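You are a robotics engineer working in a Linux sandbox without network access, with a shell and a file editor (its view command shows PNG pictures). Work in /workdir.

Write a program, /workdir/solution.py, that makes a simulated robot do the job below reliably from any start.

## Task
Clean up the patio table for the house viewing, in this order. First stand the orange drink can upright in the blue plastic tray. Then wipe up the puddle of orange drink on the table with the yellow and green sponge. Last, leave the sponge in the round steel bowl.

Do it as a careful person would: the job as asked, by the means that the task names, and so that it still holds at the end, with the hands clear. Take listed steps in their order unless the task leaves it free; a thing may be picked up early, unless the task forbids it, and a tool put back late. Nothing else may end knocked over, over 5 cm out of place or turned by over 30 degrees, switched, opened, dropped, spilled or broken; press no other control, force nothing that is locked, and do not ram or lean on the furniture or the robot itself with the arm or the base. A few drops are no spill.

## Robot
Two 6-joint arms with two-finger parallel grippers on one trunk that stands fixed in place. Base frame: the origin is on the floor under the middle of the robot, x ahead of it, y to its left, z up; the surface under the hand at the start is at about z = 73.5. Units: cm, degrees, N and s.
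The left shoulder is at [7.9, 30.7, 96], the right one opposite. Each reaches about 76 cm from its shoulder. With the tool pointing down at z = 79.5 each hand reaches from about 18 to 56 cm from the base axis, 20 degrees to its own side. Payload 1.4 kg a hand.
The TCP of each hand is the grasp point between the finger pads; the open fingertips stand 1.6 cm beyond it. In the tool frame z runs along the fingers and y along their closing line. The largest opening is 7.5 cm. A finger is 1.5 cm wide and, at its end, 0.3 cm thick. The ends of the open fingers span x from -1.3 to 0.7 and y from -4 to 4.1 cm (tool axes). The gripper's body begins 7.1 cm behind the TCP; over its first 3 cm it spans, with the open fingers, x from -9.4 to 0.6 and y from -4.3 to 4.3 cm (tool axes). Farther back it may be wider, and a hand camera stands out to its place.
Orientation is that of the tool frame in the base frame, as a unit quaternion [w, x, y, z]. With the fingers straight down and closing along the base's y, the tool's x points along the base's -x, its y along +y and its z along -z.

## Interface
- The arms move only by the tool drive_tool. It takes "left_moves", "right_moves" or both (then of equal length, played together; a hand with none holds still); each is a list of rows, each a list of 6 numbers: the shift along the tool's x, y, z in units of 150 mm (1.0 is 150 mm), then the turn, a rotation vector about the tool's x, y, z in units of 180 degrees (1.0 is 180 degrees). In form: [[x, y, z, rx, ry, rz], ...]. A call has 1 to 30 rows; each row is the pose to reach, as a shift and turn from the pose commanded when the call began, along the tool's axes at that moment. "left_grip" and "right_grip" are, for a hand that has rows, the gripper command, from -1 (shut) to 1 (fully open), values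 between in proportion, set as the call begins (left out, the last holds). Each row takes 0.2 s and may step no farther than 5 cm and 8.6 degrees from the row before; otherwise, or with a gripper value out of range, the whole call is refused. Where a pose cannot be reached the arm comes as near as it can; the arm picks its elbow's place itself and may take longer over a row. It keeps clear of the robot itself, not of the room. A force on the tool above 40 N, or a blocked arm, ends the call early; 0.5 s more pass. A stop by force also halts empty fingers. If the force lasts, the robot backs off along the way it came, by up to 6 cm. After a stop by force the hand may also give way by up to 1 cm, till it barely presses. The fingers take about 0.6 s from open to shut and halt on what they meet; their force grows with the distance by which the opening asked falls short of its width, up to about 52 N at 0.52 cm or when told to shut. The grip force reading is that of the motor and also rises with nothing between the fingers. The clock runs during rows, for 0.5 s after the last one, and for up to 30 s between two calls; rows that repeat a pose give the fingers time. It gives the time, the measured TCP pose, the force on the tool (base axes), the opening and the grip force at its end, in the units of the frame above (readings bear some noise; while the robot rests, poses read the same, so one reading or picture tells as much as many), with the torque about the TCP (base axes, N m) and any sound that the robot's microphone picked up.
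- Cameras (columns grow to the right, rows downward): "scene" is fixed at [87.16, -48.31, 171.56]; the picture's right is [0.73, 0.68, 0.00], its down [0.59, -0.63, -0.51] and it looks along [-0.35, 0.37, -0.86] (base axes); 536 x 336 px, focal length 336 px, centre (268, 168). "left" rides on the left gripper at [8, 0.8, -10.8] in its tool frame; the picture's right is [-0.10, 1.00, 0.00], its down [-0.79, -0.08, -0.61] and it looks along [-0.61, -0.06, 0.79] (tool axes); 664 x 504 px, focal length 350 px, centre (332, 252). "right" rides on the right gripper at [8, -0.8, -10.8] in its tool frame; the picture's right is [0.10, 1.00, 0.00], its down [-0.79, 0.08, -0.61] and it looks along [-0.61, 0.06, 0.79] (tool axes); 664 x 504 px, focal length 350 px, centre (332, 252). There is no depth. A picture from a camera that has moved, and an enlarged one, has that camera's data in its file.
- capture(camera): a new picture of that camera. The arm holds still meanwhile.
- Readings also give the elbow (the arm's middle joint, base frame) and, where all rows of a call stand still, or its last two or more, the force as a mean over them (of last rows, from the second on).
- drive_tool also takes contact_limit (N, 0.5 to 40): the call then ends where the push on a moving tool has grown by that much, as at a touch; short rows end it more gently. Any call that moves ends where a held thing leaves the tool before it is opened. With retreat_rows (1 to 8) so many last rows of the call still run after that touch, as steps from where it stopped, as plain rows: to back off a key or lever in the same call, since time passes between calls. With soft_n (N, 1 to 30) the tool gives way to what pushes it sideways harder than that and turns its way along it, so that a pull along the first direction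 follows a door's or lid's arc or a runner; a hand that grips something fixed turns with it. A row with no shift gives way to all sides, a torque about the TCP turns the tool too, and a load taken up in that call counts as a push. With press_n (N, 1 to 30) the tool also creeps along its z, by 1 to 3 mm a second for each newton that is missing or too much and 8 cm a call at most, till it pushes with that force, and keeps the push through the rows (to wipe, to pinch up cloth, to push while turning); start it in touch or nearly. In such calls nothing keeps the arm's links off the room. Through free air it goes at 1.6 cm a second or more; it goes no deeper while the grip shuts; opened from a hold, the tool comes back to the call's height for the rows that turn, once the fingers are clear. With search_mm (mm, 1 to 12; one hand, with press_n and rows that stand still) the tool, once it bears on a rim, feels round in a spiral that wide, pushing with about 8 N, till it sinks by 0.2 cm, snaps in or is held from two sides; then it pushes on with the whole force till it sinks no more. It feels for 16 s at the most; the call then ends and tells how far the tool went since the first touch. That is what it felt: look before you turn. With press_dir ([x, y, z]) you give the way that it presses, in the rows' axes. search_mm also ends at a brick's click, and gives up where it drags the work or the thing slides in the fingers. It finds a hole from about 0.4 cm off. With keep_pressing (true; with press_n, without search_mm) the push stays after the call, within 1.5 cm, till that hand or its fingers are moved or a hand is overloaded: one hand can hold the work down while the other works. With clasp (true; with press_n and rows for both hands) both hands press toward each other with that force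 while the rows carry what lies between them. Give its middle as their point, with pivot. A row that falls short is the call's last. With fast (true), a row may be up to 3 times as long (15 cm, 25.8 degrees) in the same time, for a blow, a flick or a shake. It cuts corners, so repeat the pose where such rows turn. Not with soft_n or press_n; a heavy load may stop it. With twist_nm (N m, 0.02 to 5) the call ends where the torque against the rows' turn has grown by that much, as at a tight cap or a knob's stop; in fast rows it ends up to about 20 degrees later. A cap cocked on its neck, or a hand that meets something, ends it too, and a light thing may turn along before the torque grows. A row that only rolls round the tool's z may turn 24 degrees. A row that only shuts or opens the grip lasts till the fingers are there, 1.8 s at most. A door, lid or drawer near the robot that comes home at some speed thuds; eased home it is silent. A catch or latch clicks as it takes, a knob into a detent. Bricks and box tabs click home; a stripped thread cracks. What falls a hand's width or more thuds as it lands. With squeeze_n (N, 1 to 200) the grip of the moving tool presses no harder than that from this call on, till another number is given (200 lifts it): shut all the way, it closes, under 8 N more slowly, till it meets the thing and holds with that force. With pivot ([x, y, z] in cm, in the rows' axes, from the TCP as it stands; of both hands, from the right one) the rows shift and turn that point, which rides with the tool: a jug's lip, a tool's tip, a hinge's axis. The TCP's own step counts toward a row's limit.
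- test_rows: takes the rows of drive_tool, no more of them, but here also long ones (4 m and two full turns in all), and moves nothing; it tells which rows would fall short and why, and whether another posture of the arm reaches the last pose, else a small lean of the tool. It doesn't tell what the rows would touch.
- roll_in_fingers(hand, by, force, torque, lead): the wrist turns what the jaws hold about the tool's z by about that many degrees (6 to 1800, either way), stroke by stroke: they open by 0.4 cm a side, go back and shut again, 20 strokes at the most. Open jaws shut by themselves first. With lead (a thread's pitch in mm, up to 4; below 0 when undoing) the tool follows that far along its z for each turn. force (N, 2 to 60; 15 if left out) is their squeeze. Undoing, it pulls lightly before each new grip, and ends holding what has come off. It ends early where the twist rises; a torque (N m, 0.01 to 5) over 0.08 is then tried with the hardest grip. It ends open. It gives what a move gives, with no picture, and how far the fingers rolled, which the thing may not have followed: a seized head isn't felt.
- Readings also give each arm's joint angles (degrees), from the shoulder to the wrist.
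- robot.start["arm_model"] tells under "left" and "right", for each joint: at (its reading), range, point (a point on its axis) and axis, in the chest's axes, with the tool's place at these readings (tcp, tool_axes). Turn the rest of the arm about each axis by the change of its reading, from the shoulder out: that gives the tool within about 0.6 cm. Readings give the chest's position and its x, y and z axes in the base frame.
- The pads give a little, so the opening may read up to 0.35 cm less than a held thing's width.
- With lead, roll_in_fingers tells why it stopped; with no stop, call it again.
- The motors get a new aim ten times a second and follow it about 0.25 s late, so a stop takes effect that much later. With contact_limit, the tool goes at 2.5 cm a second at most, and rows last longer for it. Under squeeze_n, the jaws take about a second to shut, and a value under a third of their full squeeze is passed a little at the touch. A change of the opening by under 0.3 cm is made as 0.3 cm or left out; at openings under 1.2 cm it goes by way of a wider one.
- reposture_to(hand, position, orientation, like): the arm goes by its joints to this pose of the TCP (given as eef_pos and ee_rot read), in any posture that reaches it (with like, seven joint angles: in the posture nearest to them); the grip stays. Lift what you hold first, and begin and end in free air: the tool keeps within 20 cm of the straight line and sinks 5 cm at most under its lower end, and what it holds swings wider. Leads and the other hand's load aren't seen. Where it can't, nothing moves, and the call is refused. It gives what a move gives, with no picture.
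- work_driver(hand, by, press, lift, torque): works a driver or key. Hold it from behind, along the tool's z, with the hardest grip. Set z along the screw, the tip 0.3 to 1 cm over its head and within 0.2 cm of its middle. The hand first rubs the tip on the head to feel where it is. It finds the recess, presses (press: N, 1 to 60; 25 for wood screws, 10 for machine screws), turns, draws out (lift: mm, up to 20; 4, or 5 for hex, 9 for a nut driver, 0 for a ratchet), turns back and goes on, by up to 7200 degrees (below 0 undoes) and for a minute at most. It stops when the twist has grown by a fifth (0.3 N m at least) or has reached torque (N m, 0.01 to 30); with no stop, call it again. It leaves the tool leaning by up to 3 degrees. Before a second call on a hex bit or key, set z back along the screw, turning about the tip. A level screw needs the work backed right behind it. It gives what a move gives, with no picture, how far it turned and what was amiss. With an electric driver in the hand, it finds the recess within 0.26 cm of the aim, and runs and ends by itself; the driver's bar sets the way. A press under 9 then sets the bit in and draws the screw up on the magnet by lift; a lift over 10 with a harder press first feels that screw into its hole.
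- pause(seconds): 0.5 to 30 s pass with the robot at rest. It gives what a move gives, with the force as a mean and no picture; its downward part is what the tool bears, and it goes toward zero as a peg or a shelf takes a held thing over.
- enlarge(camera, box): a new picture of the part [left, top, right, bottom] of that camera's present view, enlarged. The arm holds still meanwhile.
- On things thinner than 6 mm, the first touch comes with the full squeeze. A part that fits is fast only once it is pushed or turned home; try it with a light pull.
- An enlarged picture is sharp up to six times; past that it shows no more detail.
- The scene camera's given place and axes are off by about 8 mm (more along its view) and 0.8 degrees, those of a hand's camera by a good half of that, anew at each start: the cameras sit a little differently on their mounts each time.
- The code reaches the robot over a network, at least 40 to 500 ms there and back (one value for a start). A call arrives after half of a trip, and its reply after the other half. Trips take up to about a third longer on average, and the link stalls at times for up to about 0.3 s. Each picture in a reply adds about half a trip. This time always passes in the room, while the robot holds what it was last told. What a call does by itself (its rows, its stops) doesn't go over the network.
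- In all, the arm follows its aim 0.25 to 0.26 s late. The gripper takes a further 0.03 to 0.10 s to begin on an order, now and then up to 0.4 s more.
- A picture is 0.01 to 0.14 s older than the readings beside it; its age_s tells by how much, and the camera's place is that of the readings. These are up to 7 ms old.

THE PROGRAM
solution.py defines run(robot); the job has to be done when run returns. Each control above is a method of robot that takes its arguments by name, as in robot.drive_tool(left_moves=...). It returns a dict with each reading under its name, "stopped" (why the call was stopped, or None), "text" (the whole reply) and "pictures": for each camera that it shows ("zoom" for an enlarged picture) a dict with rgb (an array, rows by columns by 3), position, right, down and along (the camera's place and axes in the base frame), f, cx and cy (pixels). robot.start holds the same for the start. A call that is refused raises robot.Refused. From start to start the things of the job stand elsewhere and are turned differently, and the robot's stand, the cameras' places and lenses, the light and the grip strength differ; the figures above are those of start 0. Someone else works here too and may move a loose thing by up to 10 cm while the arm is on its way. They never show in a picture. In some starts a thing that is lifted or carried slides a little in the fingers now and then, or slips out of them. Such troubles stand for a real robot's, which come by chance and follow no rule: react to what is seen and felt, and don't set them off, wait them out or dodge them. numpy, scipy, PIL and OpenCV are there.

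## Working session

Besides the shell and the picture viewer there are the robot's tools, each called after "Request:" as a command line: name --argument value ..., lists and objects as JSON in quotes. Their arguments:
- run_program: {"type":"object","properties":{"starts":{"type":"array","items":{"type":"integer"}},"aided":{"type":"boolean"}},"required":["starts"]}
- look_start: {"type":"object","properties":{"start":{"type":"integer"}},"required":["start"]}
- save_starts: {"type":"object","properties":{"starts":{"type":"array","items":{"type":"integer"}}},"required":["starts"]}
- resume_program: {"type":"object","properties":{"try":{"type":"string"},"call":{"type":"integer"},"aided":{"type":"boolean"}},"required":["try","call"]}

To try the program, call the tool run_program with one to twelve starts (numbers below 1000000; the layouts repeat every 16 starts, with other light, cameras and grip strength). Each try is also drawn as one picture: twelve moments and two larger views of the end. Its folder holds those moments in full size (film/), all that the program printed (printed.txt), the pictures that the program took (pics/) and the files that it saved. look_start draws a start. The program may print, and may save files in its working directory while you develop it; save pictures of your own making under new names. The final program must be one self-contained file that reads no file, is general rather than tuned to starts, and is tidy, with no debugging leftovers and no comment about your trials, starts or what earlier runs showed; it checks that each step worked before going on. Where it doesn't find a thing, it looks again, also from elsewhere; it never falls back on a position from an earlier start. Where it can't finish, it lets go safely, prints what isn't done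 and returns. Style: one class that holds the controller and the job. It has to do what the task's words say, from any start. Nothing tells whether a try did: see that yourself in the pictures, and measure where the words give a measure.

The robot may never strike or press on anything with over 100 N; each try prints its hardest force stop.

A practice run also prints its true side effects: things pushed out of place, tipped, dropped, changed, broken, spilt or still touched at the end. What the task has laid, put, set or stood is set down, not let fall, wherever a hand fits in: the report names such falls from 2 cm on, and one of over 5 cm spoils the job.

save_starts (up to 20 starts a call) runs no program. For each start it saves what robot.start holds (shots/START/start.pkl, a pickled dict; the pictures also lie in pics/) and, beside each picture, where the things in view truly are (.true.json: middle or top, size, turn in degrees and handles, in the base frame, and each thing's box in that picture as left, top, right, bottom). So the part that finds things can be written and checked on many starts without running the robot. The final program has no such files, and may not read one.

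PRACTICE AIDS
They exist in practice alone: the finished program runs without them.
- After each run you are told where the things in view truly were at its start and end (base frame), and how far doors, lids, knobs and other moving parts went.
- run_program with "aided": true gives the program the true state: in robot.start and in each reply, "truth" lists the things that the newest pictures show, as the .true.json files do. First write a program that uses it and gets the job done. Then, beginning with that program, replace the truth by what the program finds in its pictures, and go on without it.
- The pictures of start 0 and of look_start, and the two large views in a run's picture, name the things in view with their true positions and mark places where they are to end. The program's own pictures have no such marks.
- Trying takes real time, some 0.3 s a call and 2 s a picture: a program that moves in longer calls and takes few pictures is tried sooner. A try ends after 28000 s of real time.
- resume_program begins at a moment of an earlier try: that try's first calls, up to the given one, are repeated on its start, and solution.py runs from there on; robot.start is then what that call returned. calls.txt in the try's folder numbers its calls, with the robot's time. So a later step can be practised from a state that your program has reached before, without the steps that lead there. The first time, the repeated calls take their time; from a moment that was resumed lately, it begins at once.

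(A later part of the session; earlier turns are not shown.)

```bash
cd /workdir; cat src/head.py
```

```text
"""Clear the patio table: the can into the tray, the puddle wiped up, the sponge into the bowl.

Things are found by fitting their outlines to the pictures. One Kalman filter holds their places together with the
errors of the cameras and of the hands' pose readings, so the hands are steered by where they truly are.
Units are cm, degrees and N, in the base frame.
"""
import contextlib
import itertools
import math
from types import SimpleNamespace

import cv2
import numpy as np
from scipy.spatial import cKDTree
from scipy.spatial.transform import Rotation

TABLE = 73.5
UP = np.array([0.0, 0.0, 1.0])


# ---------------------------------------------------------------- geometry

def turn(degrees):
    return cv2.Rodrigues(np.radians(degrees).astype(float))[0]


def turn_between(first, second):
    """The rotation vector, in the first frame's axes, that leads from it to the second."""
    return np.degrees(Rotation.from_matrix(first.T @ second).as_rotvec())


def heading(degrees):
    return np.array([math.cos(math.radians(degrees)), math.sin(math.radians(degrees)), 0.0])


def ramp(values, low, high):
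    return np.clip((values - low) / (high - low), 0, 1)


def ring(radius, z, count=36):
    angle = np.linspace(0, 2 * np.pi, count, endpoint=False)
    return np.c_[radius * np.cos(angle), radius * np.sin(angle), np.full(count, z)]


def lathed(*profile):
    return np.vstack([ring(radius, z) for radius, z in profile])


def slab(length, width, corner, z):
    angle = np.radians([quarter + step for quarter in (0, 90, 180, 270) for step in (0.1, 22, 45, 68, 89.9)])
    rim = np.c_[np.cos(angle), np.sin(angle)]
    return np.c_[np.sign(rim) * [length / 2 - corner, width / 2 - corner] + corner * rim, np.full(len(angle), z)]


def placed(points, pose):
    """The points of a thing that stands on the table at pose (x, y, yaw), in the base frame."""
    return points @ np.array([heading(pose[2]), heading(pose[2] + 90), UP]) + [pose[0], pose[1], TABLE]


def change_of(kind, earlier, later):
    """The shift and the turn between two poses of a thing. A turn that doesn't show doesn't count."""
    return np.r_[(later - earlier)[:2], 0 if kind in ("can", "bowl") else (later[2] - earlier[2] + 90) % 180 - 90]


def hull_of(points):
    return points[cv2.convexHull(points.astype(np.float32), returnPoints=False)[:, 0]]


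def area(polygon):
    return cv2.contourArea(polygon.astype(np.float32))


def outside(hull, points):
    """How far points lie outside a convex polygon; negative inside."""
    edge = np.roll(hull, -1, 0) - hull
    normal = np.c_[edge[:, 1], -edge[:, 0]] / (np.hypot(*edge.T)[:, None] + 1e-9)
    return (points @ normal.T - (normal * hull).sum(1)).max(-1)


# Each thing's convex body and, for the round ones, the ring that shows as an inner edge.
SHAPES = {
    "tray": [np.vstack([slab(22, 16, 2, 5.5), slab(22, 16, 2, 5.2), slab(18.8, 12.8, 1.5, 0.2)])],
    "sponge": [np.vstack([slab(9.1, 6.1, 0.7, 3.15), slab(9.1, 6.1, 0.7, 0.1)])],
    "can": [lathed((3.3, 1.0), (3.3, 9.9), (2.7, 11.45)), lathed((2.7, 11.45), (2.7, 11.2))],
    "bowl": [lathed((9.5, 0.1), (9.0, 2.0), (7.8, 5.5)), lathed((7.6, 5.5))],
}
SHAPES["tipped sponge"] = [np.vstack([slab(9.1, 3.15, 0.5, 6.1), slab(9.1, 3.15, 0.5, 0.1)])]
SHAPES["fallen can"] = [lathed((2.55, -5.75), (3.3, -4.3), (3.3, 4.3), (2.55, 5.75))[:, ::-1] + 3.3 * UP]
POSTURES = {"tray": ["tray"], "sponge": ["sponge", "tipped sponge"], "can": ["can", "fallen can"], "bowl": ["bowl"]}
TRAY_FLOOR, BOWL_FLOOR, CAN_WEIGHT = 0.4, 0.7, 3.5


# ---------------------------------------------------------------- the arms

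HANDS, OTHER = ("left", "right"), {"left": "right", "right": "left"}
BASES = {"left": np.array([6.0, 30.0, 96.0]), "right": np.array([6.0, -30.0, 96.0])}
UPPER_ARM, FOREARM, ELBOW_STEP, WRIST_LINK = 26.4, 24.5, 6.0, 7.4
HAND_ROOT = np.array([-4.4, 0.0, -16.63])
JOINT_LIMITS = np.array([[-100, -80, 30, -87.5, -87, -117], [100, 100, 172, 87.5, 87, 117]])
JOINT_RESERVE = np.array([5, 5, 10, 3, 10, 10])
STIFFNESS = np.array([80, 80, 80, 10.5, 10.5, 10.5])  # N m per radian
FRICTION = np.array([0.15, 0.7, 0.8, 0.55, 0.2, 0.15])  # degrees by which a moving joint trails its command
FINGER = np.array([[0.7, 5.16, -2.73], [0.7, 4.7, -1.61], [0.7, 4.46, -0.97], [0.7, 4.32, -0.26], [0.7, 3.98, 1.72],
                   [0.59, 3.75, 1.85], [-0.54, 3.75, 1.66], [-1.12, 3.75, 1.26], [-2.35, 3.75, -0.45]])
# Balls (x, y, z, radius) in tool axes: the fingers, then the gripper's body and the camera on its stalk.
FINGER_BALLS = np.array([[x, side * y, z, radius] for side in (-1, 1) for x, y, z, radius in (
    (-0.2, 3.9, 1.0, 0.7), (-0.8, 4.1, -1.8, 1.2), (-1.5, 4.5, -5.0, 1.9))])
BODY_BALLS = np.array([[-2, 3.2, -8.5, 2.8], [-2, -3.2, -8.5, 2.8], [-7, 3.2, -8.5, 2.8], [-7, -3.2, -8.5, 2.8],
                       [-4.4, 0, -14, 4.0], [4.5, 0, -11.5, 1.5], [8, 0, -10.8, 2.0]])


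def tool_axes(yaw, pitch, roll=0.0):
    """The tool pointing down, tipped outward by pitch toward yaw, then rolled about its fingers."""
    return turn([0, 0, yaw]) @ turn([0, 180 - pitch, 0]) @ turn([0, 0, roll])


def bearing(hand, point):
    return math.degrees(math.atan2(point[1] - BASES[hand][1], point[0] - BASES[hand][0]))


def joints(hand, tcp, rot):
    """The six joint angles for a tool pose; beyond its reach the arm is stretched straight."""
    root = tcp + rot @ HAND_ROOT
    swing = bearing(hand, root)
    out, side, root = heading(swing), heading(swing + 90), root - BASES[hand]
    pitch = math.atan2(rot[:, 2] @ out, -rot[2, 2])
    across, up = root @ out - WRIST_LINK * math.sin(pitch) - 2, root[2] + WRIST_LINK * math.cos(pitch)
    lower = math.hypot(FOREARM, ELBOW_STEP)
    bend = math.acos(min(1, (across ** 2 + up ** 2 - UPPER_ARM ** 2 - lower ** 2) / (2 * UPPER_ARM * lower)))
    shoulder = math.atan2(across, up) - math.atan2(lower * math.sin(bend), UPPER_ARM + lower * math.cos(bend))
    elbow = bend + math.atan2(ELBOW_STEP, FOREARM)
    back = -math.cos(pitch) * out - math.sin(pitch) * UP
    roll = math.atan2(-back @ rot[:, 1], back @ rot[:, 0])
    sway = math.asin(rot[:, 2] @ side)
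    return np.r_[swing, np.degrees([shoulder, elbow, math.pi - pitch - shoulder - elbow, sway, roll])]


def arm_pose(hand, angles):
    """The TCP, the tool's axes, and the places of shoulder, elbow, wrist and hand root for six joint angles."""
    out, side = heading(angles[0]), heading(angles[0] + 90)

    def leaning(degrees):
        return math.sin(math.radians(degrees)) * out + math.cos(math.radians(degrees)) * UP

    upper, lower, link = np.cumsum(angles[1:4])
    shoulder = BASES[hand] + 2 * out
    elbow = shoulder + UPPER_ARM * leaning(upper)
    wrist = elbow + FOREARM * leaning(lower) + ELBOW_STEP * leaning(lower - 90)
    root = wrist + WRIST_LINK * leaning(link)
    rot = np.c_[leaning(link + 90), side, leaning(link)] @ turn([-angles[4], 0, 0]) @ turn([0, 0, angles[5]])
    return root - rot @ HAND_ROOT, rot, np.array([shoulder, elbow, wrist, root])


def skeleton(hand, angles):
    """Points along an arm, from its shoulder to its fingers and its camera."""
    tcp, rot, places = arm_pose(hand, angles)
    corners = np.vstack([places, tcp + np.array([[-6, 0, -8.5], [0, 0, 0], [7, 0, -11]]) @ rot.T])
    return np.linspace(corners[:-1], corners[1:], 4).reshape(-1, 3)


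def arms_apart(hand, postures, other_postures):
    """Whether an arm in any of its postures keeps well clear of the other arm in any of its own."""
    mine = np.vstack([skeleton(hand, angles) for angles in postures])
    return all(cKDTree(mine).query(skeleton(OTHER[hand], angles))[0].min() > 19 for angles in other_postures)


def flex(hand, angles, force):
    """How far each soft joint has to be commanded beyond its place for the TCP to exert a force."""
    if not np.any(force):
        return 0
    tcp = arm_pose(hand, angles)[0]
    levers = np.array([arm_pose(hand, angles + step)[0] - tcp for step in np.eye(6)]) / math.radians(1) / 100
    return np.degrees(levers @ force / STIFFNESS)


def mileage(poses):
    """The way gone at each of a run of poses; a turn counts as a shift of 1 cm for each 2.2 degrees."""
    steps = [max(np.linalg.norm(b[0] - a[0]), np.linalg.norm(turn_between(a[1], b[1])) / 2.2) for a, b in zip(poses, poses[1:])]
    return np.r_[0, np.cumsum(steps)]


def eased(distance, degrees, pace):
    """Fractions of a move, one a row, that start and end gently."""
    count = math.ceil(1.4 * max(distance / pace, degrees / (2.2 * pace), 0.01))
    even = np.arange(1, count + 1) / count
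    return 0.3 * even + 0.7 * (1 - np.cos(np.pi * even)) / 2


# ---------------------------------------------------------------- pictures

# The filter's state: (x, y, yaw) of each thing, then for each camera its turn, shift, zoom (%) and barrel (%), and the
# errors of the six joints that carry it.
SLOTS = {name: np.arange(start, start + size) for name, start, size in (
    ("tray", 0, 3), ("sponge", 3, 3), ("can", 6, 3), ("bowl", 9, 3), ("scene", 12, 8), ("left", 20, 14), ("right", 34, 14))}
SLOTS.update({kind: SLOTS[thing] for thing, kinds in POSTURES.items() for kind in kinds})
FIRST_SPREAD = np.array([15, 15, 40] * 4 + [0.6] * 3 + [0.7] * 3 + [1.5, 4]
                        + [0.5, 0.5, 0.5, 0.1, 0.1, 0.25, 2, 4, 0.8, 1.3, 1.5, 3, 2.3, 3.5] * 2)
JOINT_DRIFT = np.array([0.25, 0.5, 0.6, 0.9, 0.6, 0.6])  # by how much the joints' errors change with the posture


def make_view(picture, camera):
    smooth = cv2.GaussianBlur(np.asarray(picture["rgb"], np.float32) / 255, (0, 0), 0.7)
    hsv = cv2.cvtColor(smooth, cv2.COLOR_RGB2HSV)
    hue, sat, val = hsv.transpose(2, 0, 1)
    orange = ramp(hue, 12, 18) * ramp(hue - 14 * ramp(val, 0.96, 0.99), 52, 44) * (val > 0.12)  # glare turns it yellow
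    u, _, vt = np.linalg.svd(np.array([picture["right"], picture["down"], picture["along"]], float))
    origin = np.array(picture["position"], float)
    return SimpleNamespace(
        camera=camera, hsv=hsv, log=np.log(smooth + 0.04), orange=orange * ramp(sat, 0.3, 0.6), paint=orange * ramp(sat, 0.52, 0.7),
        hidden=np.zeros(hue.shape, np.uint8), origin=origin, axes=u @ vt, pivot=origin, frame=np.eye(3), f=picture["f"],
        barrel=0.0, centre=np.array([picture["cx"], picture["cy"]]))


def corrected(view, state):
    """The view as it truly is. A hand's camera keeps its own fingers in place whatever its turn and zoom."""
    error, pivot, frame = state[SLOTS[view.camera]], view.pivot, view.frame
    if view.camera in BASES:
        pivot, frame, _ = arm_pose(view.camera, view.angles + error[8:])
    rot = frame @ turn(error[:3]) @ view.frame.T
    arm = view.origin - view.pivot
    arm = arm + error[6] / 100 * (arm @ view.axes[2]) * view.axes[2]
    return SimpleNamespace(**{**vars(view), "axes": view.axes @ rot.T, "f": view.f * (1 + error[6] / 100),
                              "origin": pivot + rot @ arm + frame @ error[3:6], "barrel": error[7] / 100})


def project(view, points):
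    local = (points - view.origin) @ view.axes.T
    flat = local[..., :2] / np.maximum(local[..., 2:], 1.0)
    return view.centre + view.f * flat * (1 - view.barrel * np.minimum(flat[..., :1] ** 2 + flat[..., 1:] ** 2, 1.5))


def on_plane(view, pixels, z):
    flat = (pixels - view.centre) / view.f
    rays = np.c_[flat * (1 + view.barrel * (flat ** 2).sum(1, keepdims=True)), np.ones(len(pixels))] @ view.axes
    return view.origin + rays * ((z - view.origin[2]) / np.minimum(rays[:, 2:], -1e-3))


def sample(image, pixels):
    column = np.clip(pixels[..., 0], 0, image.shape[1] - 1).astype(int)
    row = np.clip(pixels[..., 1], 0, image.shape[0] - 1).astype(int)
    return image[row, column]


def colours(view, pixels):
    return cv2.remap(view.log, (pixels - 0.5).astype(np.float32), None, cv2.INTER_LINEAR)


def visible(view, pixels):
    return (pixels > 0).all(-1) & (pixels < view.hidden.shape[::-1]).all(-1) & (sample(view.hidden, pixels) == 0)


def in_range(view, points):
    """Points before the robot that the view sees closely or steeply enough to measure."""
    away = np.linalg.norm((points - view.origin)[..., :2], axis=-1)
    steep = view.origin[2] - TABLE > (0.2 if view.camera == "scene" else 0.4) * away
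    return (steep | (away < 32)) & (points[..., 0] > 15) & (points[..., 0] < 105) & (abs(points[..., 1]) < 70)


def stencil(view, pixels, margin=0):
    image = np.zeros_like(view.hidden)
    hull = np.clip(hull_of(pixels), -9999, 9999).astype(np.int32)
    cv2.fillPoly(image, [hull], 1)
    if margin:
        cv2.polylines(image, [hull], True, 1, 2 * margin)
    return image


def mount_offset(view):
    """The shift of a hand's camera, in tool axes, that brings the open fingers' outline onto its picture."""
    camera = SimpleNamespace(**{**vars(view), "origin": view.frame.T @ (view.origin - view.pivot), "axes": view.axes @ view.frame})
    points, normals = [], []
    for side in (-1, 1):
        line = FINGER * [1, side, 1]
        for a, b in zip(line, line[1:]):
            du, dv = project(camera, b) - project(camera, a)
            length = math.hypot(du, dv)
            count = int(length / 4) + 2
            points += [a + (b - a) * (i + 0.5) / count for i in range(count)]
            normals += [(-side * dv / length, side * du / length)] * count
    grey = cv2.GaussianBlur(view.log.mean(2), (0, 0), 0.7)
    slope = np.dstack([cv2.Sobel(grey, -1, 1, 0), cv2.Sobel(grey, -1, 0, 1)]) / 8
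    slope /= np.linalg.norm(slope, axis=2, keepdims=True) + 0.03
    best = np.zeros(3)
    for across, ahead, counts in ((1.5, 2.0, (43, 17)), (0.1, 0.3, (9, 9))):
        lateral, depth = np.linspace(-across, across, counts[0]), np.linspace(-ahead, ahead, counts[1])
        shifts = best + np.stack(np.meshgrid(lateral, lateral, depth), -1).reshape(-1, 3) @ camera.axes
        best = shifts[(sample(slope, project(camera, np.array(points) - shifts[:, None])) * normals).sum((1, 2)).argmax()]
    return best


def gripper_parts(width):
    """Convex pieces of the gripper as its own camera sees it, in tool axes."""
    parts = [np.array([[x, y, z] for y in (-6.2, 6.2) for x, z in ((0.7, -6), (0.7, -9), (-9, -6))])]
    root = np.vstack([FINGER[[0, 2, 8]], [[0.7, 6.2, -4.7], [0.7, 6.2, -6.6], [-7, 3.75, -6.6]]])
    for side in (-1, 1):
        parts += [(part + [0, (width - 7.5) / 2, 0]) * [1, side, 1] for part in (FINGER[2:], root)]
    return parts


def outline_of(view, kind, part, state):
    return hull_of(project(corrected(view, state), placed(SHAPES[kind][part], state[SLOTS[kind]])))


def misfit(view, kind, part, points, state):
    """Distances of edge points from the outline of a thing's part, in units of their expected scatter."""
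    scatter = math.hypot(0.7, 0.08 * view.f / np.linalg.norm(view.origin - placed(4 * UP, state[SLOTS[kind]])))
    return outside(outline_of(view, kind, part, state), points) / scatter


def adjust(mean, cov, view, edges, start=None, softnesses=(20, 10, 5, 3, 2, 1.5, 1.5)):
    """Iterated, outlier-tolerant Kalman update from the edges (kind, part, points) found in one view."""
< truncated lines 312-386 >
...et - above[:, None] * axis
    toward /= np.linalg.norm(toward, axis=1, keepdims=True) + 1e-6

    def spots(radius, angles, heights):
        angle, z = (grid.ravel()[:, None] for grid in np.meshgrid(np.radians(angles), heights))
        around = np.cos(angle) * toward[:, None] + np.sin(angle) * np.cross(axis, toward)[:, None]
        return project(view, feet[:, None] + radius * around + z * axis)

    def mean(values, pixels, unseen):
        return np.where(visible(view, pixels), values, unseen).mean(1)

    def contrast(inner, outer):
        step = np.linalg.norm(sample(view.log, inner) - sample(view.log, outer), axis=2)
        return mean(ramp(step, 0.08, 0.45), outer, 0.35)

    def orange(pixels, unseen):
        return mean(sample(view.orange, pixels), pixels, unseen)

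    def blueness(pixels):
        return sample(view.log[..., 2], pixels) - sample(view.log[..., 1], pixels)

    def paint(pixels):
        return sample(view.paint, pixels) * visible(view, pixels)

    sides, heights = (-90, 90), np.linspace(1.5, 9.5, 7)
    if kind == "fallen can":  # whatever its label shows, it has a band of paint round each end
        front = np.linspace(-70, 70, 9)
        bands = np.hstack([spots(3.2, front, [1.3]), spots(3.2, front, [10.2])])
        table = np.median(sample(view.log, spots(5, sides, heights)), axis=1, keepdims=True)
        skin = spots(3.3, front, heights)
        body = mean(ramp(np.linalg.norm(sample(view.log, skin) - table, axis=2), 0.2, 0.7), skin, 0.3)
        ends = sum(np.minimum(paint(spots(2.6, front, [z])), paint(spots(3.4, front, [z]))).mean(1) for z in (-0.1, 11.6))
        flanks = spots(4, sides, heights)
        outline = contrast(spots(2.9, sides, heights), spots(3.8, sides, heights))
        return (0.15 * orange(bands, 0.3) + 0.4 * paint(bands).mean(1) + 0.3 * body + 0.45 * outline
                - 0.3 * (ends + orange(flanks, 0) + paint(flanks).mean(1)))
    if kind == "can":
        shoulder = orange(spots(3.1, np.linspace(-75, 75, 11), [10.35]), 0.3)
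        body = orange(spots(3.3, np.linspace(-70, 70, 7), [1.3, 3, 5, 7]), 0.2)
        flanks = orange(spots(4.1, sides, np.linspace(1.5, 11.5, 6)), 0)
        lid = orange(spots(1.6, np.arange(0, 360, 45), [11.7]), 0) * (above > 14)
        outline = contrast(spots(2.9, sides, heights), spots(3.9, sides, heights))
        spill = paint(spots(3.7, np.linspace(-70, 70, 7), [0.3, -1.0])).mean(1)
        beside = [spots(3.6 + np.linalg.norm(view.origin - feet[0]) / view.f, [side], [10.1, 10.5]) for side in sides]
        wider = np.maximum(*(orange(pixels, 0) + paint(pixels).mean(1) for pixels in beside))
        return 0.5 * shoulder + 0.2 * body + 0.45 * outline - 0.5 * (flanks + lid + spill) - 0.25 * wider
    circle, front = np.arange(0, 360, 15), np.linspace(-90, 90, 11)
    inside = np.hstack([spots(3, circle[::4], [5.5]), spots(6, circle[::2], [5.5]), spots(8.6, front, [3.5])])
    around = np.hstack([spots(11, front, [0]), spots(9.8, front + 180, [5.5])])
    steel = mean(ramp(blueness(inside) - np.percentile(blueness(around), 35, axis=1)[:, None], 0, 0.1), inside, 0.3)
    bare = mean(ramp(np.median(blueness(inside), axis=1)[:, None] - blueness(around), 0, 0.1), around, 0.3)
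    coloured = mean(ramp(sample(view.hsv[..., 1], inside), 0.28, 0.4), inside, 0.05)
    return 0.35 * steel + 0.35 * bare + 0.45 * contrast(spots(6.9, circle, [5.5]), spots(8.5, circle, [5.5])) - coloured


def along(outline):
    """Evenly spaced points of a convex outline, and their normals."""
    closed = np.vstack([outline, outline[:1]])
    length = np.r_[0, np.cumsum(np.hypot(*np.diff(closed, axis=0).T))]
    marks = np.linspace(0, length[-1], 60, endpoint=False)
    points = np.c_[np.interp(marks, length, closed[:, 0]), np.interp(marks, length, closed[:, 1])]
    normal = (np.roll(points, -1, 0) - np.roll(points, 1, 0))[:, ::-1] * [1, -1]
    return points[:, None], (normal / (np.linalg.norm(normal, axis=1, keepdims=True) + 1e-9))[:, None]


def snapped(view, outline, reach, outermost):
    """The strongest colour edges within reach pixels of an outline. An outermost edge has no can's paint beyond it."""
    points, normal = along(outline)
    steps = np.arange(-reach, reach + 0.01, 0.5)
    lines = points + steps[:, None] * normal
    strength = np.linalg.norm(colours(view, lines + normal) - colours(view, lines - normal), axis=2)
    if outermost:
        strength *= 1 - 0.9 * np.max([sample(view.paint, lines + step * normal) for step in (2.5, 2.5 + reach / 2)], axis=0)
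    pick = np.arange(len(lines)), (strength / (strength + 0.25) * (1 - 0.3 * (steps / reach) ** 2)).argmax(1)
    return lines[pick][visible(view, lines).all(1) & (strength[pick] > 0.07)]


def crispness(view, outline, reach):
    """The share of an outline along which the picture has an edge that runs the same way."""
    points, normal = along(outline)
    lines = points + np.linspace(-reach, reach, 5)[:, None] * normal
    across, lengthwise = (np.linalg.norm(colours(view, lines + step) - colours(view, lines - step), axis=2).mean(1)
                          for step in (normal, normal[..., ::-1] * [1, -1]))
    return np.where(visible(view, points[:, 0]), ramp(across / (lengthwise + 0.015), 1.2, 3), 0.4).mean()


def standing_guesses(view, kind, mean, cov, region):
    """States to fit the standing can or the bowl from: near its last place, and where the picture looks most like it."""
    seen, slot = corrected(view, mean), SLOTS[kind]
    feet = np.stack(np.meshgrid(np.arange(15, 105.0), np.arange(-70, 70.0), TABLE), -1).reshape(-1, 3)
    feet = feet[region(feet) & in_range(seen, feet) & visible(seen, project(seen, feet + 6 * UP))]
    if not len(feet):
        return
    feet = np.vstack([feet + lift * UP for lift in ([0] if view.camera == "scene" else [-1.6, -0.8, 0, 0.8, 1.6])])
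    scores, last, seeds = likeness(seen, kind, feet), placed(np.zeros(3), mean[slot]), []
    if np.linalg.norm(feet - last, axis=1).min() < 2:
        seeds.append((last, 2.0))
        for hull, points in blobs(view, kind) if kind == "can" else ():
            outline = outline_of(view, kind, 0, mean)
            if outside(outline, hull.mean(0)) < 0 and 0.4 < area(hull) / area(outline) < 2:
                yield adjust(*loosened(mean, cov, kind, mean[slot]), view, [(kind, 0, points)])[0]
    floor = max(0.45, scores.max() - 0.2)
    while len(seeds) < 5 and scores.max() > floor:
        seeds.append((feet[scores.argmax()], 0.75))
        scores[np.linalg.norm(feet - seeds[-1][0], axis=1) < 3] = 0
    cube = np.stack(np.meshgrid(*[np.linspace(-1, 1, 9)] * 3), -1).reshape(-1, 3)
    for foot, size in seeds:
        for near in (size * cube, size / 4 * cube):
            foot = foot + near[(likeness(seen, kind, foot + near) - 0.02 * np.linalg.norm(near, axis=1)).argmax()]
        state = mean.copy()
        state[slot[:2]] = foot[:2]
        state[SLOTS[view.camera][3:6]] -= (foot[2] - TABLE) * view.frame[2]
        yield state


def fallen_guesses(view, kind, mean, cov, region):
    """States to fit the fallen can from: where the picture looks most like it, with one end on something orange."""
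    seen, slot = corrected(view, mean), SLOTS[kind]
    ends = np.stack(np.meshgrid(np.arange(15, 105.0), np.arange(-70, 70.0), TABLE + 3.3), -1).reshape(-1, 3)
    pixels = project(seen, ends + 3 * (seen.origin - ends) / np.linalg.norm(seen.origin - ends, axis=1, keepdims=True))
    ends = ends[region(ends) & in_range(seen, ends) & (sample(view.paint, pixels) * visible(seen, pixels) > 0.2)]

    def best_of(middles, yaws):
        scores = np.array([likeness(seen, kind, middles - 5.75 * heading(yaw), heading(yaw)) for yaw in yaws])
        row, column = np.unravel_index((scores - 0.05 * abs(middles[:, 2] - TABLE - 3.3)).argmax(), scores.shape)
        return scores[row, column], yaws[row], middles[column]

    seeds = sorted((best_of(ends - 4.5 * heading(yaw), [yaw]) for yaw in range(0, 360, 12) if len(ends)), key=lambda fit: -fit[0])
    if seeds:
        seeds.insert(0, (1, mean[slot][2], placed(3.3 * UP, mean[slot])))
    cube = np.stack(np.meshgrid(*[np.linspace(-1, 1, 5)] * 3), -1).reshape(-1, 3)
    for _ in range(6):
        if not seeds or seeds[0][0] < 0.45:
            return
        _, yaw, middle = seeds[0]
        seeds = [seed for seed in seeds if np.linalg.norm(seed[2] - middle) > 3 or abs(heading(seed[1]) @ heading(yaw)) < 0.85]
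        for size in (1.2, 0.5):
            score, yaw, middle = best_of(middle + size * cube, yaw + size * np.arange(-8, 9, 4))
        view.notes.append(f"dense {score:.2f} 0 {middle.round(1)} {yaw:.0f} sc0")  # DEBUG
        for shift in (-0.9, 0, 0.9) if score > 0.65 else ():
            state = mean.copy()
            state[slot] = *(middle + shift * heading(yaw))[:2], yaw
            state[SLOTS[view.camera][3:6]] -= (middle[2] - TABLE - 3.3) * view.frame[2]
            yield state


def lid_vote(view, pose):
    """A vector toward the fallen can's lid, longer for a nearer view. Paint covers its neck, but not its foot: the nearer end tells."""
    middle = placed(3.3 * UP, pose)
    eye = view.origin - middle
    end = heading(pose[2]) * np.sign(eye @ heading(pose[2]))
    toward = eye - (eye @ end) * end
    around = np.array([turn(angle * end) @ toward for angle in range(-70, 71, 10)]) / np.linalg.norm(toward)
    pixels = project(view, middle + 5.05 * end + 2.9 * around)
    return end * ((sample(view.orange, pixels) - 0.35) * visible(view, pixels)).mean() / max(25, np.linalg.norm(eye)) ** 2


def round_sightings(view, kind, mean, cov, region):
    """Fits of the can or the bowl to the edges in the picture, as (match, state, spread, edges)."""
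    slot, fallen, painted = SLOTS[kind], kind == "fallen can", kind in POSTURES["can"]

    def foot_and_axis(pose):
        return (placed(np.array([-5.75, 0, 3.3]), pose), heading(pose[2])) if fallen else (placed(np.zeros(3), pose), UP)

    for state in (fallen_guesses if fallen else standing_guesses)(view, kind, mean, cov, region):
        prior, (foot, axis) = loosened(mean, cov, kind, state[slot]), foot_and_axis(state[slot])
        eye = corrected(view, state).origin - foot
        scale, parts = view.f / np.linalg.norm(eye - 5 * axis), range(1 if fallen or painted and eye @ axis < 13 else 2)
        for reach in (0.7, 0.5, 0.3, 0.3):
            found = [snapped(view, outline_of(view, kind, part, state), max(2, round(reach * scale)), painted and not part)
                     for part in parts]
            edges = [(kind, part, found[part]) for part in parts if len(found[part]) >= 8]
            state, spread = adjust(*prior, view, edges, state, (4, 1.5))
        if edges:
            foot, axis = foot_and_axis(state[slot])
            alike = likeness(corrected(view, state), kind, foot[None], axis)[0]
            crisp = np.mean([crispness(view, outline_of(view, kind, part, state), 1 + 0.1 * scale) for part in parts])
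            rim, normal = along(outline_of(view, kind, 0, state))
            beyond = rim + (2 + scale * np.array([[0.2], [0.6]])) * normal
            leak = (sample(view.paint, beyond) * visible(view, beyond)).max(1).mean() * painted
            yield 0.5 * alike + 0.6 * crisp - 0.6 * leak, state, spread, edges


def sighting(view, kind, mean, cov, last_kind):
    """The best convincing match for a thing in one posture, or None. It takes more to believe in a change."""
    slot, camera, best = SLOTS[kind], SLOTS[view.camera], None

    def region(points):
        return np.linalg.norm(points[..., :2] - mean[slot][:2], axis=-1) < (17 if last_kind else np.inf)

    fits = round_sightings if kind in ("bowl", *POSTURES["can"]) else blob_sightings
    for match, state, spread, edges in fits(view, kind, mean, cov, region):
        agree = (abs(np.concatenate([misfit(view, *edge, state) for edge in edges])) < 1.5).mean()
        strain = (state - mean)[camera] @ np.linalg.solve(cov[np.ix_(camera, camera)], (state - mean)[camera])
        outline = outline_of(view, kind, 0, state)
        shown = (stencil(view, outline) > view.hidden).sum() / (area(outline) + 1)
        change = change_of(kind, mean[slot], state[slot])
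        slack = 0.3 + 0.01 * np.linalg.norm(view.origin - placed(UP, state[slot]))
        doubt = (cov + spread)[np.ix_(slot, slot)] + np.diag([slack, slack, 4]) ** 2
        moved = kind != last_kind or change @ np.linalg.solve(doubt, change) > 10
        score = match + 0.4 * agree - 0.01 * strain - 0.15 * moved - 0.05 * (kind != last_kind and kind not in POSTURES)
        view.notes.append(f"{kind.replace(' ', '_')} m{match:.2f} a{agree:.2f} st{strain:.1f} sh{shown:.2f} mv{int(moved)} sc{score:.2f} {state[slot].round(1)}")  # DEBUG
        if score > 0.88 and shown > (0.6 if moved else 0.25) and (best is None or score > best.score):
            best = SimpleNamespace(kind=kind, score=score, state=state, edges=edges, moved=moved, yaw=state[slot][2] - change[2])
    return best


def slippage(first, second, body, down):
    """The drop and the tilt of a held can that best match its label in two views from its hand. Body and down are in tool axes."""
    foot, shoulder, neck = body.reshape(3, -1, 3)
    facing = ((shoulder.mean(0) - shoulder) @ ((first.origin - first.pivot) @ first.frame)).argsort()[:9]
    skin = np.vstack([np.linspace(foot, shoulder, 45, endpoint=False), np.linspace(shoulder, neck, 9)])[:, facing]

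    def pattern(view, points):
        pixels = project(view, view.pivot + points @ view.frame.T)
        shown = visible(view, pixels)[..., None]
        return np.diff(sample(cv2.GaussianBlur(view.log, (0, 0), 3), pixels), axis=1) * (shown[:, 1:] & shown[:, :-1])

    guesses = list(itertools.product(np.arange(0, 4.5, 0.1), (0, 4, -4, 8, -8, 12, -12)))
    after = pattern(second, np.array([(skin + drop * down) @ turn([0, tilt, 0]) for drop, tilt in guesses]))
    return guesses[((pattern(first, skin[None]) * after).sum((1, 2, 3)) / np.sqrt((after ** 2).sum((1, 2, 3)) + 1e-9)).argmax()]


def wet_patches(view, middle, reach):
    """The orange patches on a square of the table, each as an array of points, and the share of it in sight."""
    cells = np.stack(np.meshgrid(*(centre + np.arange(-reach, reach, 0.25) for centre in middle[:2]), TABLE), -1)[:, :, 0]
    pixels = project(view, cells)
    shown = visible(view, pixels) & in_range(view, cells)
    if shown.sum() < 500:
        return [], cells[shown]
    colour = colours(view, pixels)
    red, green, blue = np.moveaxis(colour - np.median(colour[shown], axis=0), 2, 0)
    wet = shown & (red - green > 0.1) & (green - blue > 0.03) & (red > 0.1) & (sample(view.hsv[..., 0], pixels) > 17)
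    count, labels, stats, _ = cv2.connectedComponentsWithStats(cv2.morphologyEx(wet.astype(np.uint8), cv2.MORPH_OPEN, np.ones((2, 2))))
    return [cells[labels == label] for label in range(1, count) if stats[label, cv2.CC_STAT_AREA] >= 5], cells[shown]
```

```bash
cd /workdir; sed -n 308,390p src/head.py
```

```text
def adjust(mean, cov, view, edges, start=None, softnesses=(20, 10, 5, 3, 2, 1.5, 1.5)):
    """Iterated, outlier-tolerant Kalman update from the edges (kind, part, points) found in one view."""
    prior, state = np.linalg.inv(cov), np.array(mean if start is None else start)
    for softness in softnesses:
        info, slope = prior.copy(), prior @ (state - mean)
        for kind, part, points in edges:
            error = misfit(view, kind, part, points, state)
            jacobian = np.zeros((len(error), len(state)))
            for index in (*SLOTS[kind], *SLOTS[view.camera]):
                nudged = state.copy()
                nudged[index] += 0.02
                jacobian[:, index] = (misfit(view, kind, part, points, nudged) - error) / 0.02
            weight = min(0.25, 10 / len(error)) / (1 + (error / softness) ** 2)
            info += jacobian.T @ (jacobian * weight[:, None])
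            slope += jacobian.T @ (weight * error)
        state -= np.linalg.solve(info, slope)
    return state, np.linalg.inv(info)


def loosened(mean, cov, kind, pose):
    """The estimate with all knowledge of one thing or camera dropped, starting afresh from pose."""
    mean, cov, slot = mean.copy(), cov.copy(), SLOTS[kind]
    mean[slot], cov[slot], cov[:, slot] = pose, 0, 0
    cov[slot, slot] = FIRST_SPREAD[slot] ** 2
    return mean, cov


def colour_masks(view, kind):
    """Where the picture has a thing's colours, by several measures of how strong they have to be."""
    hue, sat, val = view.hsv.transpose(2, 0, 1)
    if kind == "tray":
        masks = [(hue > 212) & (hue < 250) & (sat > least) for least in (0.35, 0.5)]
    elif kind in POSTURES["sponge"]:
        masks = [(hue > 43) & (hue < 170) & (sat > np.where(hue > 92, green, yellow))
                 for green, yellow in ((0.22, 0.39), (0.29, 0.46), (0.29, 0.53), (0.13, 0.46))]
    else:
        masks = [view.orange > 0.5, view.paint > 0.5]
    return [cv2.morphologyEx((mask & (val > 0.1)) * (1 - view.hidden), cv2.MORPH_CLOSE, np.ones((3, 3))) for mask in masks]


def blobs(view, kind):
    """The blobs of a thing's colour, each as its convex outline and the points of its own border on that outline."""
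    blind = cv2.dilate(view.hidden, np.ones((5, 5)))
    blind[:3] = blind[-3:] = blind[:, :3] = blind[:, -3:] = 1
    for mask in colour_masks(view, kind):
        for contour in cv2.findContours(mask, cv2.RETR_EXTERNAL, cv2.CHAIN_APPROX_NONE)[0]:
            if area(contour) >= 40:
                border = contour[:, 0] + 0.5
                border += 0.3 * np.sign(border - border.mean(0))
                hull = hull_of(border)
                points = border[(outside(hull, border) > -1.5) & (sample(blind, border) == 0)]
                if len(points) >= 15:
                    yield hull, points[::max(1, len(points) // 50)]


def blob_sightings(view, kind, mean, cov, region):
    """Fits of an oblong thing to the blobs of its colour, as (match, state, spread, edges)."""
    seen, body = corrected(view, mean), SHAPES[kind][0]
    for hull, points in blobs(view, kind):
        middle = on_plane(seen, hull.mean(0)[None], TABLE + body[:, 2].mean())[0]
        size = area(hull) / (area(hull_of(project(seen, placed(body, middle)))) + 1)
        if not (in_range(seen, middle) and region(middle) and 0.2 < size < 3):
            continue
        edges, flat = [(kind, 0, points)], on_plane(seen, hull, TABLE + body[:, 2].max())[:, :2].astype(np.float32)
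        starts = [[*middle[:2], yaw] for yaw in cv2.minAreaRect(flat)[2] + np.arange(0, 180, 45)]
        if outside(outline_of(view, kind, 0, mean), hull.mean(0)) < 0:
            starts.append(mean[SLOTS[kind]])
        for start in starts:
            state, spread = adjust(*loosened(mean, cov, kind, start), view, edges)
            expected, covered = (stencil(view, shape) > view.hidden for shape in (outline_of(view, kind, 0, state), hull))
            yield (expected & covered).sum() / max(1, (expected | covered).sum()) - 0.1, state, spread, edges


def likeness(view, kind, feet, axis=UP):
    """How well the picture shows the can or the bowl with its foot on each of these points; about 1 for a match."""
    above = (view.origin - feet) @ axis
    toward = view.origin - feet - above[:, None] * axis
    toward /= np.linalg.norm(toward, axis=1, keepdims=True) + 1e-6

    def spots(radius, angles, heights):
        angle, z = (grid.ravel()[:, None] for grid in np.meshgrid(np.radians(angles), heights))
```

```bash
cd /workdir; sed -n 1,330p src/job.py
```

```text
# ---------------------------------------------------------------- the job

SWERVES = (0, 15, -15, 30, -30, 45, -45, 60, -60, 75, -75)
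WATCHING = (22, 20, 30)  # swing, pitch and reach of a hand that watches the table
WIPING_FORCE, DRAGGING_FORCE = 4.5, 3.0
CARRY_HEIGHT, CARRY_PACE = 2.5, 1.3
# The opening asked for, the squeeze, and the widths that tell of a good grip. The fingers never shut on the can's neck.
GRIPS = {"can": (5.6, 35, (5.9, 7.0)), "sponge": (0, 8, (1.6, 6.6))}
PITCHES = {"can": [*range(40, 85, 5), 30, 20], "sponge": range(10, 55, 5)}
# Ways to stand the can in the tray, the safest first: (risk, offset along the tray, offset across it, tilt, swerve, stretch).
LANDINGS = sorted(((length / 3.5) ** 4 + abs(length) / 20 + (width / 1.1) ** 2 + tilt / 3 + abs(swerve) / 30 + stretch / 5,
                   length, width, tilt, swerve, stretch) for length, width, tilt, swerve, stretch in itertools.product(
    (0, 1.5, -1.5, 3, -3, 4.2, -4.2, 5, -5, 5.8, -5.8), np.arange(-5, 6) * 0.65, (0, 4, 8, 12), SWERVES[:5], (0, 6)))
# Holds on the fallen can, the best first: (lean of the fingers toward its foot, side of the camera).
HOLDS = list(itertools.product((45, 35, 55, 25, 10, -5, -20, -35, -50), (1, -1)))
BEAM = hull_of(np.array([[-10.0, -45], [18, -45], [18, 45], [-10, 45]]))


class TableClearer:
    """The controller and the job. A step that goes wrong raises RuntimeError and is tried again from a fresh look."""

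    def __init__(self, robot):
        self.robot, self.reading = robot, robot.start
        self.state, self.cov = np.zeros(len(FIRST_SPREAD)), np.diag(FIRST_SPREAD ** 2)
        self.known, self.doubted = {}, set(POSTURES)  # the posture of each thing on the table; those to look for
        self.postures = dict(POSTURES)  # the postures to reckon with
        self.lid, self.refuge = np.zeros(3), None  # the way a fallen can's lid points; where it is to be put down
        self.puddle, self.wet, self.ground = None, None, None
        self.arms, self.tried = {}, []
        for hand in HANDS:
            tcp, rot = self.measured(hand)
            view = make_view(robot.start["pictures"][hand], hand)
            self.arms[hand] = SimpleNamespace(held=None, lens=rot.T @ (view.origin - tcp), lens_axes=view.axes @ rot,
                                              offsets=[], looked_from=joints(hand, tcp, rot))
            self.resync(hand)

    # ------------------------------------------------------------ moving

    def measured(self, hand):
        w, x, y, z = self.reading[hand + "_ee_rot"]
        return np.array(self.reading[hand + "_eef_pos"], float), Rotation.from_quat([x, y, z, w]).as_matrix()

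    def posed(self, hand, angles):
        """Where the tool truly is at these joint readings."""
        return arm_pose(hand, angles + self.state[SLOTS[hand]][8:])[:2]

    def tool(self, hand):
        return self.posed(hand, joints(hand, *self.measured(hand)))

    def angles_for(self, hand, tcp, rot):
        """The joint readings at which the tool truly has this pose."""
        return joints(hand, tcp, rot) - self.state[SLOTS[hand]][8:]

    def resync(self, hand):
        """Take the measured pose for the commanded one, as the robot does after a stop."""
        arm = self.arms[hand]
        arm.command = self.measured(hand)
        arm.aim, arm.lead, arm.trim, arm.force = joints(hand, *arm.command), np.zeros(6), np.zeros(6), np.zeros(3)
        arm.adrift = True

    def pin(self, hand):
        """After a stop the robot's command is known only roughly, as the arm sags from it. Set it outright, in free air."""
        arm = self.arms[hand]
        if arm.adrift:
            orientation = np.roll(Rotation.from_matrix(arm.command[1]).as_quat(), 1).tolist()
            with contextlib.suppress(self.robot.Refused):
                self.reading = self.robot.reposture_to(hand=hand, position=arm.command[0].tolist(), orientation=orientation)
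                arm.adrift = False

    def send(self, hand, poses, **options):
        """Command a run of poses, in as many rows and calls as it takes."""
        arm, steps = self.arms[hand], []
        for (start, start_rot), (end, end_rot) in zip([arm.command, *poses], poses):
            swing = turn_between(start_rot, end_rot)
            count = math.ceil(max(np.linalg.norm(end - start) / 4.8, np.linalg.norm(swing) / 8.2, 0.01))
            steps += [(start + (end - start) * (i + 1) / count, start_rot @ turn(swing * (i + 1) / count)) for i in range(count)]
        for first in range(0, len(steps), 30):
            (origin, axes), chunk = arm.command, steps[first:first + 30]
            rows = [np.r_[axes.T @ (tcp - origin) / 15, turn_between(axes, rot) / 180].tolist() for tcp, rot in chunk]
            self.reading = self.robot.drive_tool(**{hand + "_moves": rows}, **options)
            arm.command = chunk[-1]
            if self.reading["stopped"] or "out of reach" in self.reading["text"]:
                self.resync(hand)
                raise RuntimeError(f"the {hand} arm stopped: {self.reading['stopped'] or 'it cannot get there'}")
            if arm.held and not self.gripping(hand):
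                self.reading = self.robot.pause(seconds=0.5)
                if not self.gripping(hand):
                    raise RuntimeError(f"the {arm.held.thing} slipped from the fingers")

    def follow(self, hand, path, push=(0, 0, 0)):
        """Follow a path of joint angles, commanding ahead by the joints' friction, the load and the wanted push."""
        arm, poses = self.arms[hand], []
        force = np.array(push, float) + (arm.held.weight if arm.held else 0) * UP
        for angles in path:
            arm.lead = np.clip(arm.lead + 2 * (angles - arm.aim), -FRICTION, FRICTION)
            arm.trim = arm.trim * np.exp(-abs(angles - arm.aim) / 6)
            arm.force = arm.force + np.clip(force - arm.force, -1.5, 1.5)
            arm.aim = angles
            command = angles + arm.lead + arm.trim + flex(hand, angles, arm.force)
            poses.append(arm_pose(hand, np.clip(command, *JOINT_LIMITS))[:2])
        self.send(hand, poses + poses[-1:])

    def aimed(self, hand):
        return self.posed(hand, self.arms[hand].aim)

    def slide(self, hand, tcp, rot, pace=1.5, push=(0, 0, 0)):
        """Move in a straight line."""
        start, start_rot = self.aimed(hand)
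        swing = turn_between(start_rot, rot)
        shares = eased(max(np.linalg.norm(tcp - start), 2 * pace * np.any(push)), np.linalg.norm(swing), pace)
        self.follow(hand, [self.angles_for(hand, start + share * (tcp - start), start_rot @ turn(share * swing)) for share in shares], push)

    def route(self, hand, tcp, rot, pace=3.0, until="there"):
        """Joint angles that swing the arm to a pose, rising over whatever is in the way.

        It goes until it is "there", or only until it is "above" the pose, or only until it would have to "rise".
        """
        arm, obstacles = self.arms[hand], self.obstacles()
        start, goal = arm.aim, self.angles_for(hand, tcp, rot)
        way = [self.posed(hand, start + share * (goal - start)) for share in np.linspace(0, 1, 41)]
        way = [(np.r_[place[:2], z], axes) for (place, axes), z in zip(way, np.linspace(way[0][0][2], tcp[2], 41))]
        marks = mileage(way)
        lifts = np.array([self.intrusion(*pose, obstacles, arm.held, margin=2.6 if arm.held else 1.6) for pose in way])
        if arm.held:
            lifts = np.maximum(lifts, [TABLE + 1.5 - (place + arm.held.points @ axes.T)[:, 2].min() for place, axes in way])
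        lifts = np.maximum((lifts - abs(marks - marks[:, None])).max(1), 0)
        if until == "rise":
            lifts = lifts[:max(1, np.argmax(np.r_[lifts, np.inf] > 0.3))]
        way = [way[0], *((place + lift * UP, axes) for (place, axes), lift in zip(way, lifts)), *way[-1:] * (until == "there")]
        angles = np.array([self.angles_for(hand, *pose) for pose in way])
        steps = np.maximum(np.diff(mileage(way)), abs(np.diff(angles, axis=0)[:, 1:3]).max(1) / 1.3) + 1e-6
        if arm.held:  # what is carried stays high no longer than it must
            steps /= 1 + ramp(np.array([place[2] for place, _ in way[1:]]) - tcp[2], 0.5, 2.5)
        marks = np.r_[0, np.cumsum(steps)]
        stops = marks[-1] * eased(marks[-1], 0, pace)
        return np.array([np.interp(stops, marks, joint) for joint in angles.T]).T

    def travel(self, hand, tcp, rot, **options):
        """Follow the route to a pose. The other arm makes way if it has to."""
        self.pin(hand)
        path, other = self.route(hand, tcp, rot, **options), OTHER[hand]
        if not arms_apart(hand, path, [self.arms[other].aim]):
            self.rest(other, *WATCHING, clear_of=path)
        self.follow(hand, path)

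    def settle(self, hand, within=0.5, across=0.5):
        """Trim the command till the tool, hanging free, is where it is aimed. Across counts along the fingers' closing line."""
        arm = self.arms[hand]
        for _ in range(4):
            (tcp, rot), (goal, goal_rot, _) = self.measured(hand), arm_pose(hand, arm.aim)
            askew = np.linalg.norm(turn_between(rot, goal_rot))
            if np.linalg.norm(goal - tcp) < within and abs((goal - tcp) @ rot[:, 1]) < across and askew < 4 * within:
                return
            arm.trim = np.clip(arm.trim + 0.8 * (arm.aim - joints(hand, tcp, rot)), -3, 3)
            self.follow(hand, [arm.aim])

    def set_fingers(self, hand, width, squeeze=None):
        options = {hand + "_grip": width / 3.75 - 1, **({"squeeze_n": squeeze} if squeeze else {})}
        self.send(hand, [self.arms[hand].command], **options)

    def gripping(self, hand):
        return self.reading[hand + "_grip_width"] > 1.5 and self.reading[hand + "_grasp_force"] > 1.0

    def take(self, hand, thing, pitch):
        """Shut the fingers on a thing, check the grip, note how the thing sits in the hand and lift it off the table."""
        opening, squeeze, widths = GRIPS[thing]
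        self.set_fingers(hand, opening, squeeze)
        self.send(hand, [self.arms[hand].command] * 2)
        if not (self.gripping(hand) and widths[0] < self.reading[hand + "_grip_width"] < widths[1]):
            raise RuntimeError(f"the fingers missed the {thing}")
        tcp, rot = self.tool(hand)
        self.arms[hand].held = SimpleNamespace(
            thing=thing, kind=self.known[thing], points=(self.body(thing) - tcp) @ rot, pitch=pitch, height=tcp[2] - TABLE,
            origin=(tcp, rot), weight=CAN_WEIGHT * (thing == "can"), view=self.view(hand) if thing == "can" else None)
        del self.known[thing]
        tcp, rot = self.aimed(hand)
        self.slide(hand, tcp + CARRY_HEIGHT * UP, rot, pace=0.6)

    def set_down(self, hand, tcp, rot):
        """Lower the held thing to a pose and on till it rests. Tells how far above the pose it came to rest."""
        weight = self.arms[hand].held.weight
        self.slide(hand, tcp + 1.2 * UP, rot)
        for depth in (0.5, 1.5, 2.5, 3.5):
            before = self.tool(hand)[0][2]
            self.slide(hand, tcp - 0.3 * depth * UP, rot, pace=0.6, push=-min(weight + 1, depth + weight / 2) * UP)
            if depth > 0.5 and before - self.tool(hand)[0][2] < 0.25:
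                break
        return self.tool(hand)[0][2] - tcp[2]

    def let_go(self, hand, posture=None):
        """Relax the arm where it stands, so that it doesn't spring, and open the fingers."""
        arm, (tcp, rot) = self.arms[hand], self.tool(hand)
        if arm.held:
            thing = arm.held.thing
            self.state, self.cov = loosened(self.state, self.cov, thing, [*tcp[:2], math.degrees(math.atan2(-rot[0, 1], rot[1, 1]))])
            self.cov[SLOTS[thing], SLOTS[thing]] = 1, 1, 25
            self.known[thing] = posture or arm.held.kind
            self.doubted.add(thing)
        arm.held, arm.aim, arm.lead, arm.force = None, joints(hand, *self.measured(hand)), np.zeros(6), np.zeros(3)
        self.follow(hand, [arm.aim] * 2)
        self.set_fingers(hand, 7.5)

    def put_down(self, hand, tcp, rot, posture=None):
        """Carry the held thing to a free place on the table and leave it there."""
        self.travel(hand, tcp + CARRY_HEIGHT * UP, rot, pace=CARRY_PACE, until="above")
        self.set_down(hand, tcp, rot)
        self.let_go(hand, posture)
        self.slide(hand, tcp - 7 * rot[:, 2] + UP, rot)
        self.rest(hand)

    def rest(self, hand, swing=-20, pitch=0, reach=22, clear_of=None):
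        """Hold the hand high near its own shoulder, swung inward by swing, or by less where the other arm needs the room."""
        arm, others = self.arms[hand], [self.arms[OTHER[hand]].aim] if clear_of is None else clear_of
        for yaw in np.arange(swing, -85, -12) * (1 if hand == "right" else -1):
            tcp, rot = BASES[hand] + reach * heading(yaw) + (2 + pitch / 5) * UP, tool_axes(yaw, pitch)
            angles = joints(hand, tcp, rot)
            if arms_apart(hand, [angles], others):
                break
        if abs(angles - arm.aim).max() > 1:
            self.follow(hand, self.route(hand, *self.posed(hand, angles)))
        self.pin(hand)

    # ------------------------------------------------------------ room to move

    def place(self, kind):
        return self.state[SLOTS[kind]]

    def body(self, kind):
        return placed(SHAPES[self.known[kind]][0], self.place(kind))

    def shift_since(self, thing, earlier):
        """How far a thing's ends are from where they were at an earlier pose."""
        return np.linalg.norm(change_of(self.known[thing], earlier, self.place(thing)) * [1, 1, 0.1])

    def obstacles(self, but=()):
        """Upright prisms (footprint, top) round the things on the table and the robot's own beam."""
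        things = [self.body(kind) for kind in self.known if kind not in but]
        return [(hull_of(points[:, :2]), points[:, 2].max()) for points in things] + [(BEAM, 84.5)]

    @staticmethod
    def intrusion(tcp, rot, obstacles, held=None, margin=1.0, fingers=True):
        """By how much the hand, with what it holds, would have to rise to clear the obstacles by margin."""
        balls = [BODY_BALLS, *[FINGER_BALLS] * fingers]
        if held:
            balls.append(np.c_[held.points[::2], np.zeros(len(held.points[::2]))])
        balls = np.vstack(balls)
        centres, radii = tcp + balls[:, :3] @ rot.T, balls[:, 3] + margin
        lift = (TABLE + radii - centres[:, 2])[:len(BODY_BALLS)].max()
        for footprint, top in obstacles:
            gap = np.maximum(outside(footprint, centres[:, :2]), 0)
            near = gap < radii
            if near.any():
                lift = max(lift, (top + np.sqrt(radii[near] ** 2 - gap[near] ** 2) - centres[near, 2]).max())
        return lift

    def reaches(self, hand, tcp, rot, stretch=0):
        """Whether a pose leaves the joints some reserve. Stretch lets the elbow straighten by so many degrees more."""
        angles = self.angles_for(hand, tcp, rot) + [0, 0, stretch, 0, 0, 0]
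        in_limits = (angles > JOINT_LIMITS[0] + JOINT_RESERVE).all() and (angles < JOINT_LIMITS[1] - JOINT_RESERVE).all()
        return in_limits and np.linalg.norm((tcp + rot @ BODY_BALLS[-1, :3] - BASES[hand])[:2]) > 11.5

    def fits(self, hand, tcp, rot, obstacles, **options):
        return self.reaches(hand, tcp, rot) and self.intrusion(tcp, rot, obstacles, **options) <= 0

    def free_spots(self, thing, room, near):
        """Dry points of the table that have this much room round them for a thing, the nearest first."""
        spots = np.stack(np.meshgrid(np.arange(20, 90, 3.0), np.arange(-69, 70, 3.0), TABLE), -1).reshape(-1, 3)
        spots = spots[outside(self.ground, spots[:, :2]) < -1.5]
        for footprint in [footprint for footprint, _ in self.obstacles(but=[thing])] + [hull_of(self.puddle[:, :2])]:
            spots = spots[outside(footprint, spots[:, :2]) > room]
        return spots[np.linalg.norm(spots[:, :2] - near[:2], axis=1).argsort()]

    def regrip(self, hand, serves):
        """Put the held thing down where it can be taken again by a hand, and at a pitch, that serves better."""
        held = self.arms[hand].held
        grasp = self.can_grasp if held.thing == "can" else self.sponge_grasp
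        takers = [(taker, pitch) for pitch in PITCHES[held.thing] for taker in HANDS if serves(taker, pitch)]
        for spot, (taker, pitch) in itertools.product(self.free_spots(held.thing, 5.5, self.tool(hand)[0]), takers):
            pose = np.r_[spot[:2], bearing(taker, spot)]
            mine = grasp(hand, held.pitch, pose)
            if mine and all(grasp(taker, pitch, pose + shift * heading(pose[2])) for shift in (-2, 2)):
                self.put_down(hand, np.r_[spot[:2], TABLE + held.height], mine[1])
                raise RuntimeError(f"the {held.thing} has been put down for a better grip")

    # ------------------------------------------------------------ looking

    def view(self, camera, around=None):
        """A new picture, enlarged round some points if they are given, with the arms and their loads masked out."""
        if around is None:
            view = make_view(self.robot.capture(camera=camera)["pictures"][camera], camera)
        else:
            whole = make_view(self.robot.start["pictures"][camera], camera)
            pixels, size = project(corrected(whole, self.state), around), np.array(whole.hidden.shape[::-1])
            half = size * min(0.5, max(0.1, (np.ptp(pixels, axis=0) / size).max() / 2))
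            middle = np.clip((pixels.min(0) + pixels.max(0)) / 2, half, size - half)
            box = np.r_[middle - half, middle + half].round().astype(int).tolist()
            view = make_view(self.robot.enlarge(camera=camera, box=box)["pictures"]["zoom"], camera)
        if camera in HANDS:
            self.mount(view)
        seen = corrected(view, self.state)
        for hand, arm in self.arms.items():
            tcp, rot = self.tool(hand)
            if hand != camera:
                if arm.held:
                    view.hidden |= stencil(view, project(seen, tcp + 1.2 * arm.held.points @ rot.T), 3)
                links = [BASES[hand] - 14 * UP, *arm_pose(hand, joints(hand, *self.measured(hand)))[2], tcp + rot @ [-2, 0, -3.5]]
                ball = lathed((3.8, -3.8), (5.4, 0), (3.8, 3.8))
                for a, b in [*zip(links, links[1:]), (links[-1], tcp + rot @ [4, 0, -11])]:
                    if min((a - seen.origin) @ seen.axes[2], (b - seen.origin) @ seen.axes[2]) > 7:
                        view.hidden |= stencil(view, project(seen, np.vstack([a + ball, b + ball])))
        view.notes = []  # DEBUG
        return view

    def mount(self, view):
        """Tie a hand camera's view to its tool, calibrated on the open fingers, and mask the gripper."""
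        arm, width = self.arms[view.camera], self.reading[view.camera + "_grip_width"]
        view.pivot, view.frame = self.measured(view.camera)[0], view.axes.T @ arm.lens_axes
        view.origin = view.pivot + view.frame @ arm.lens
        if width > 7.4 and len(arm.offsets) < 5:
            arm.offsets.append(mount_offset(view))
        if arm.offsets:
            view.origin = view.origin + view.frame @ np.median(arm.offsets, axis=0)
        for part in gripper_parts(width):
            view.hidden |= stencil(view, project(view, view.pivot + part @ view.frame.T), 6)
        self.drift(view)

    def drift(self, view):
        arm, slot = self.arms[view.camera], SLOTS[view.camera][8:]
```

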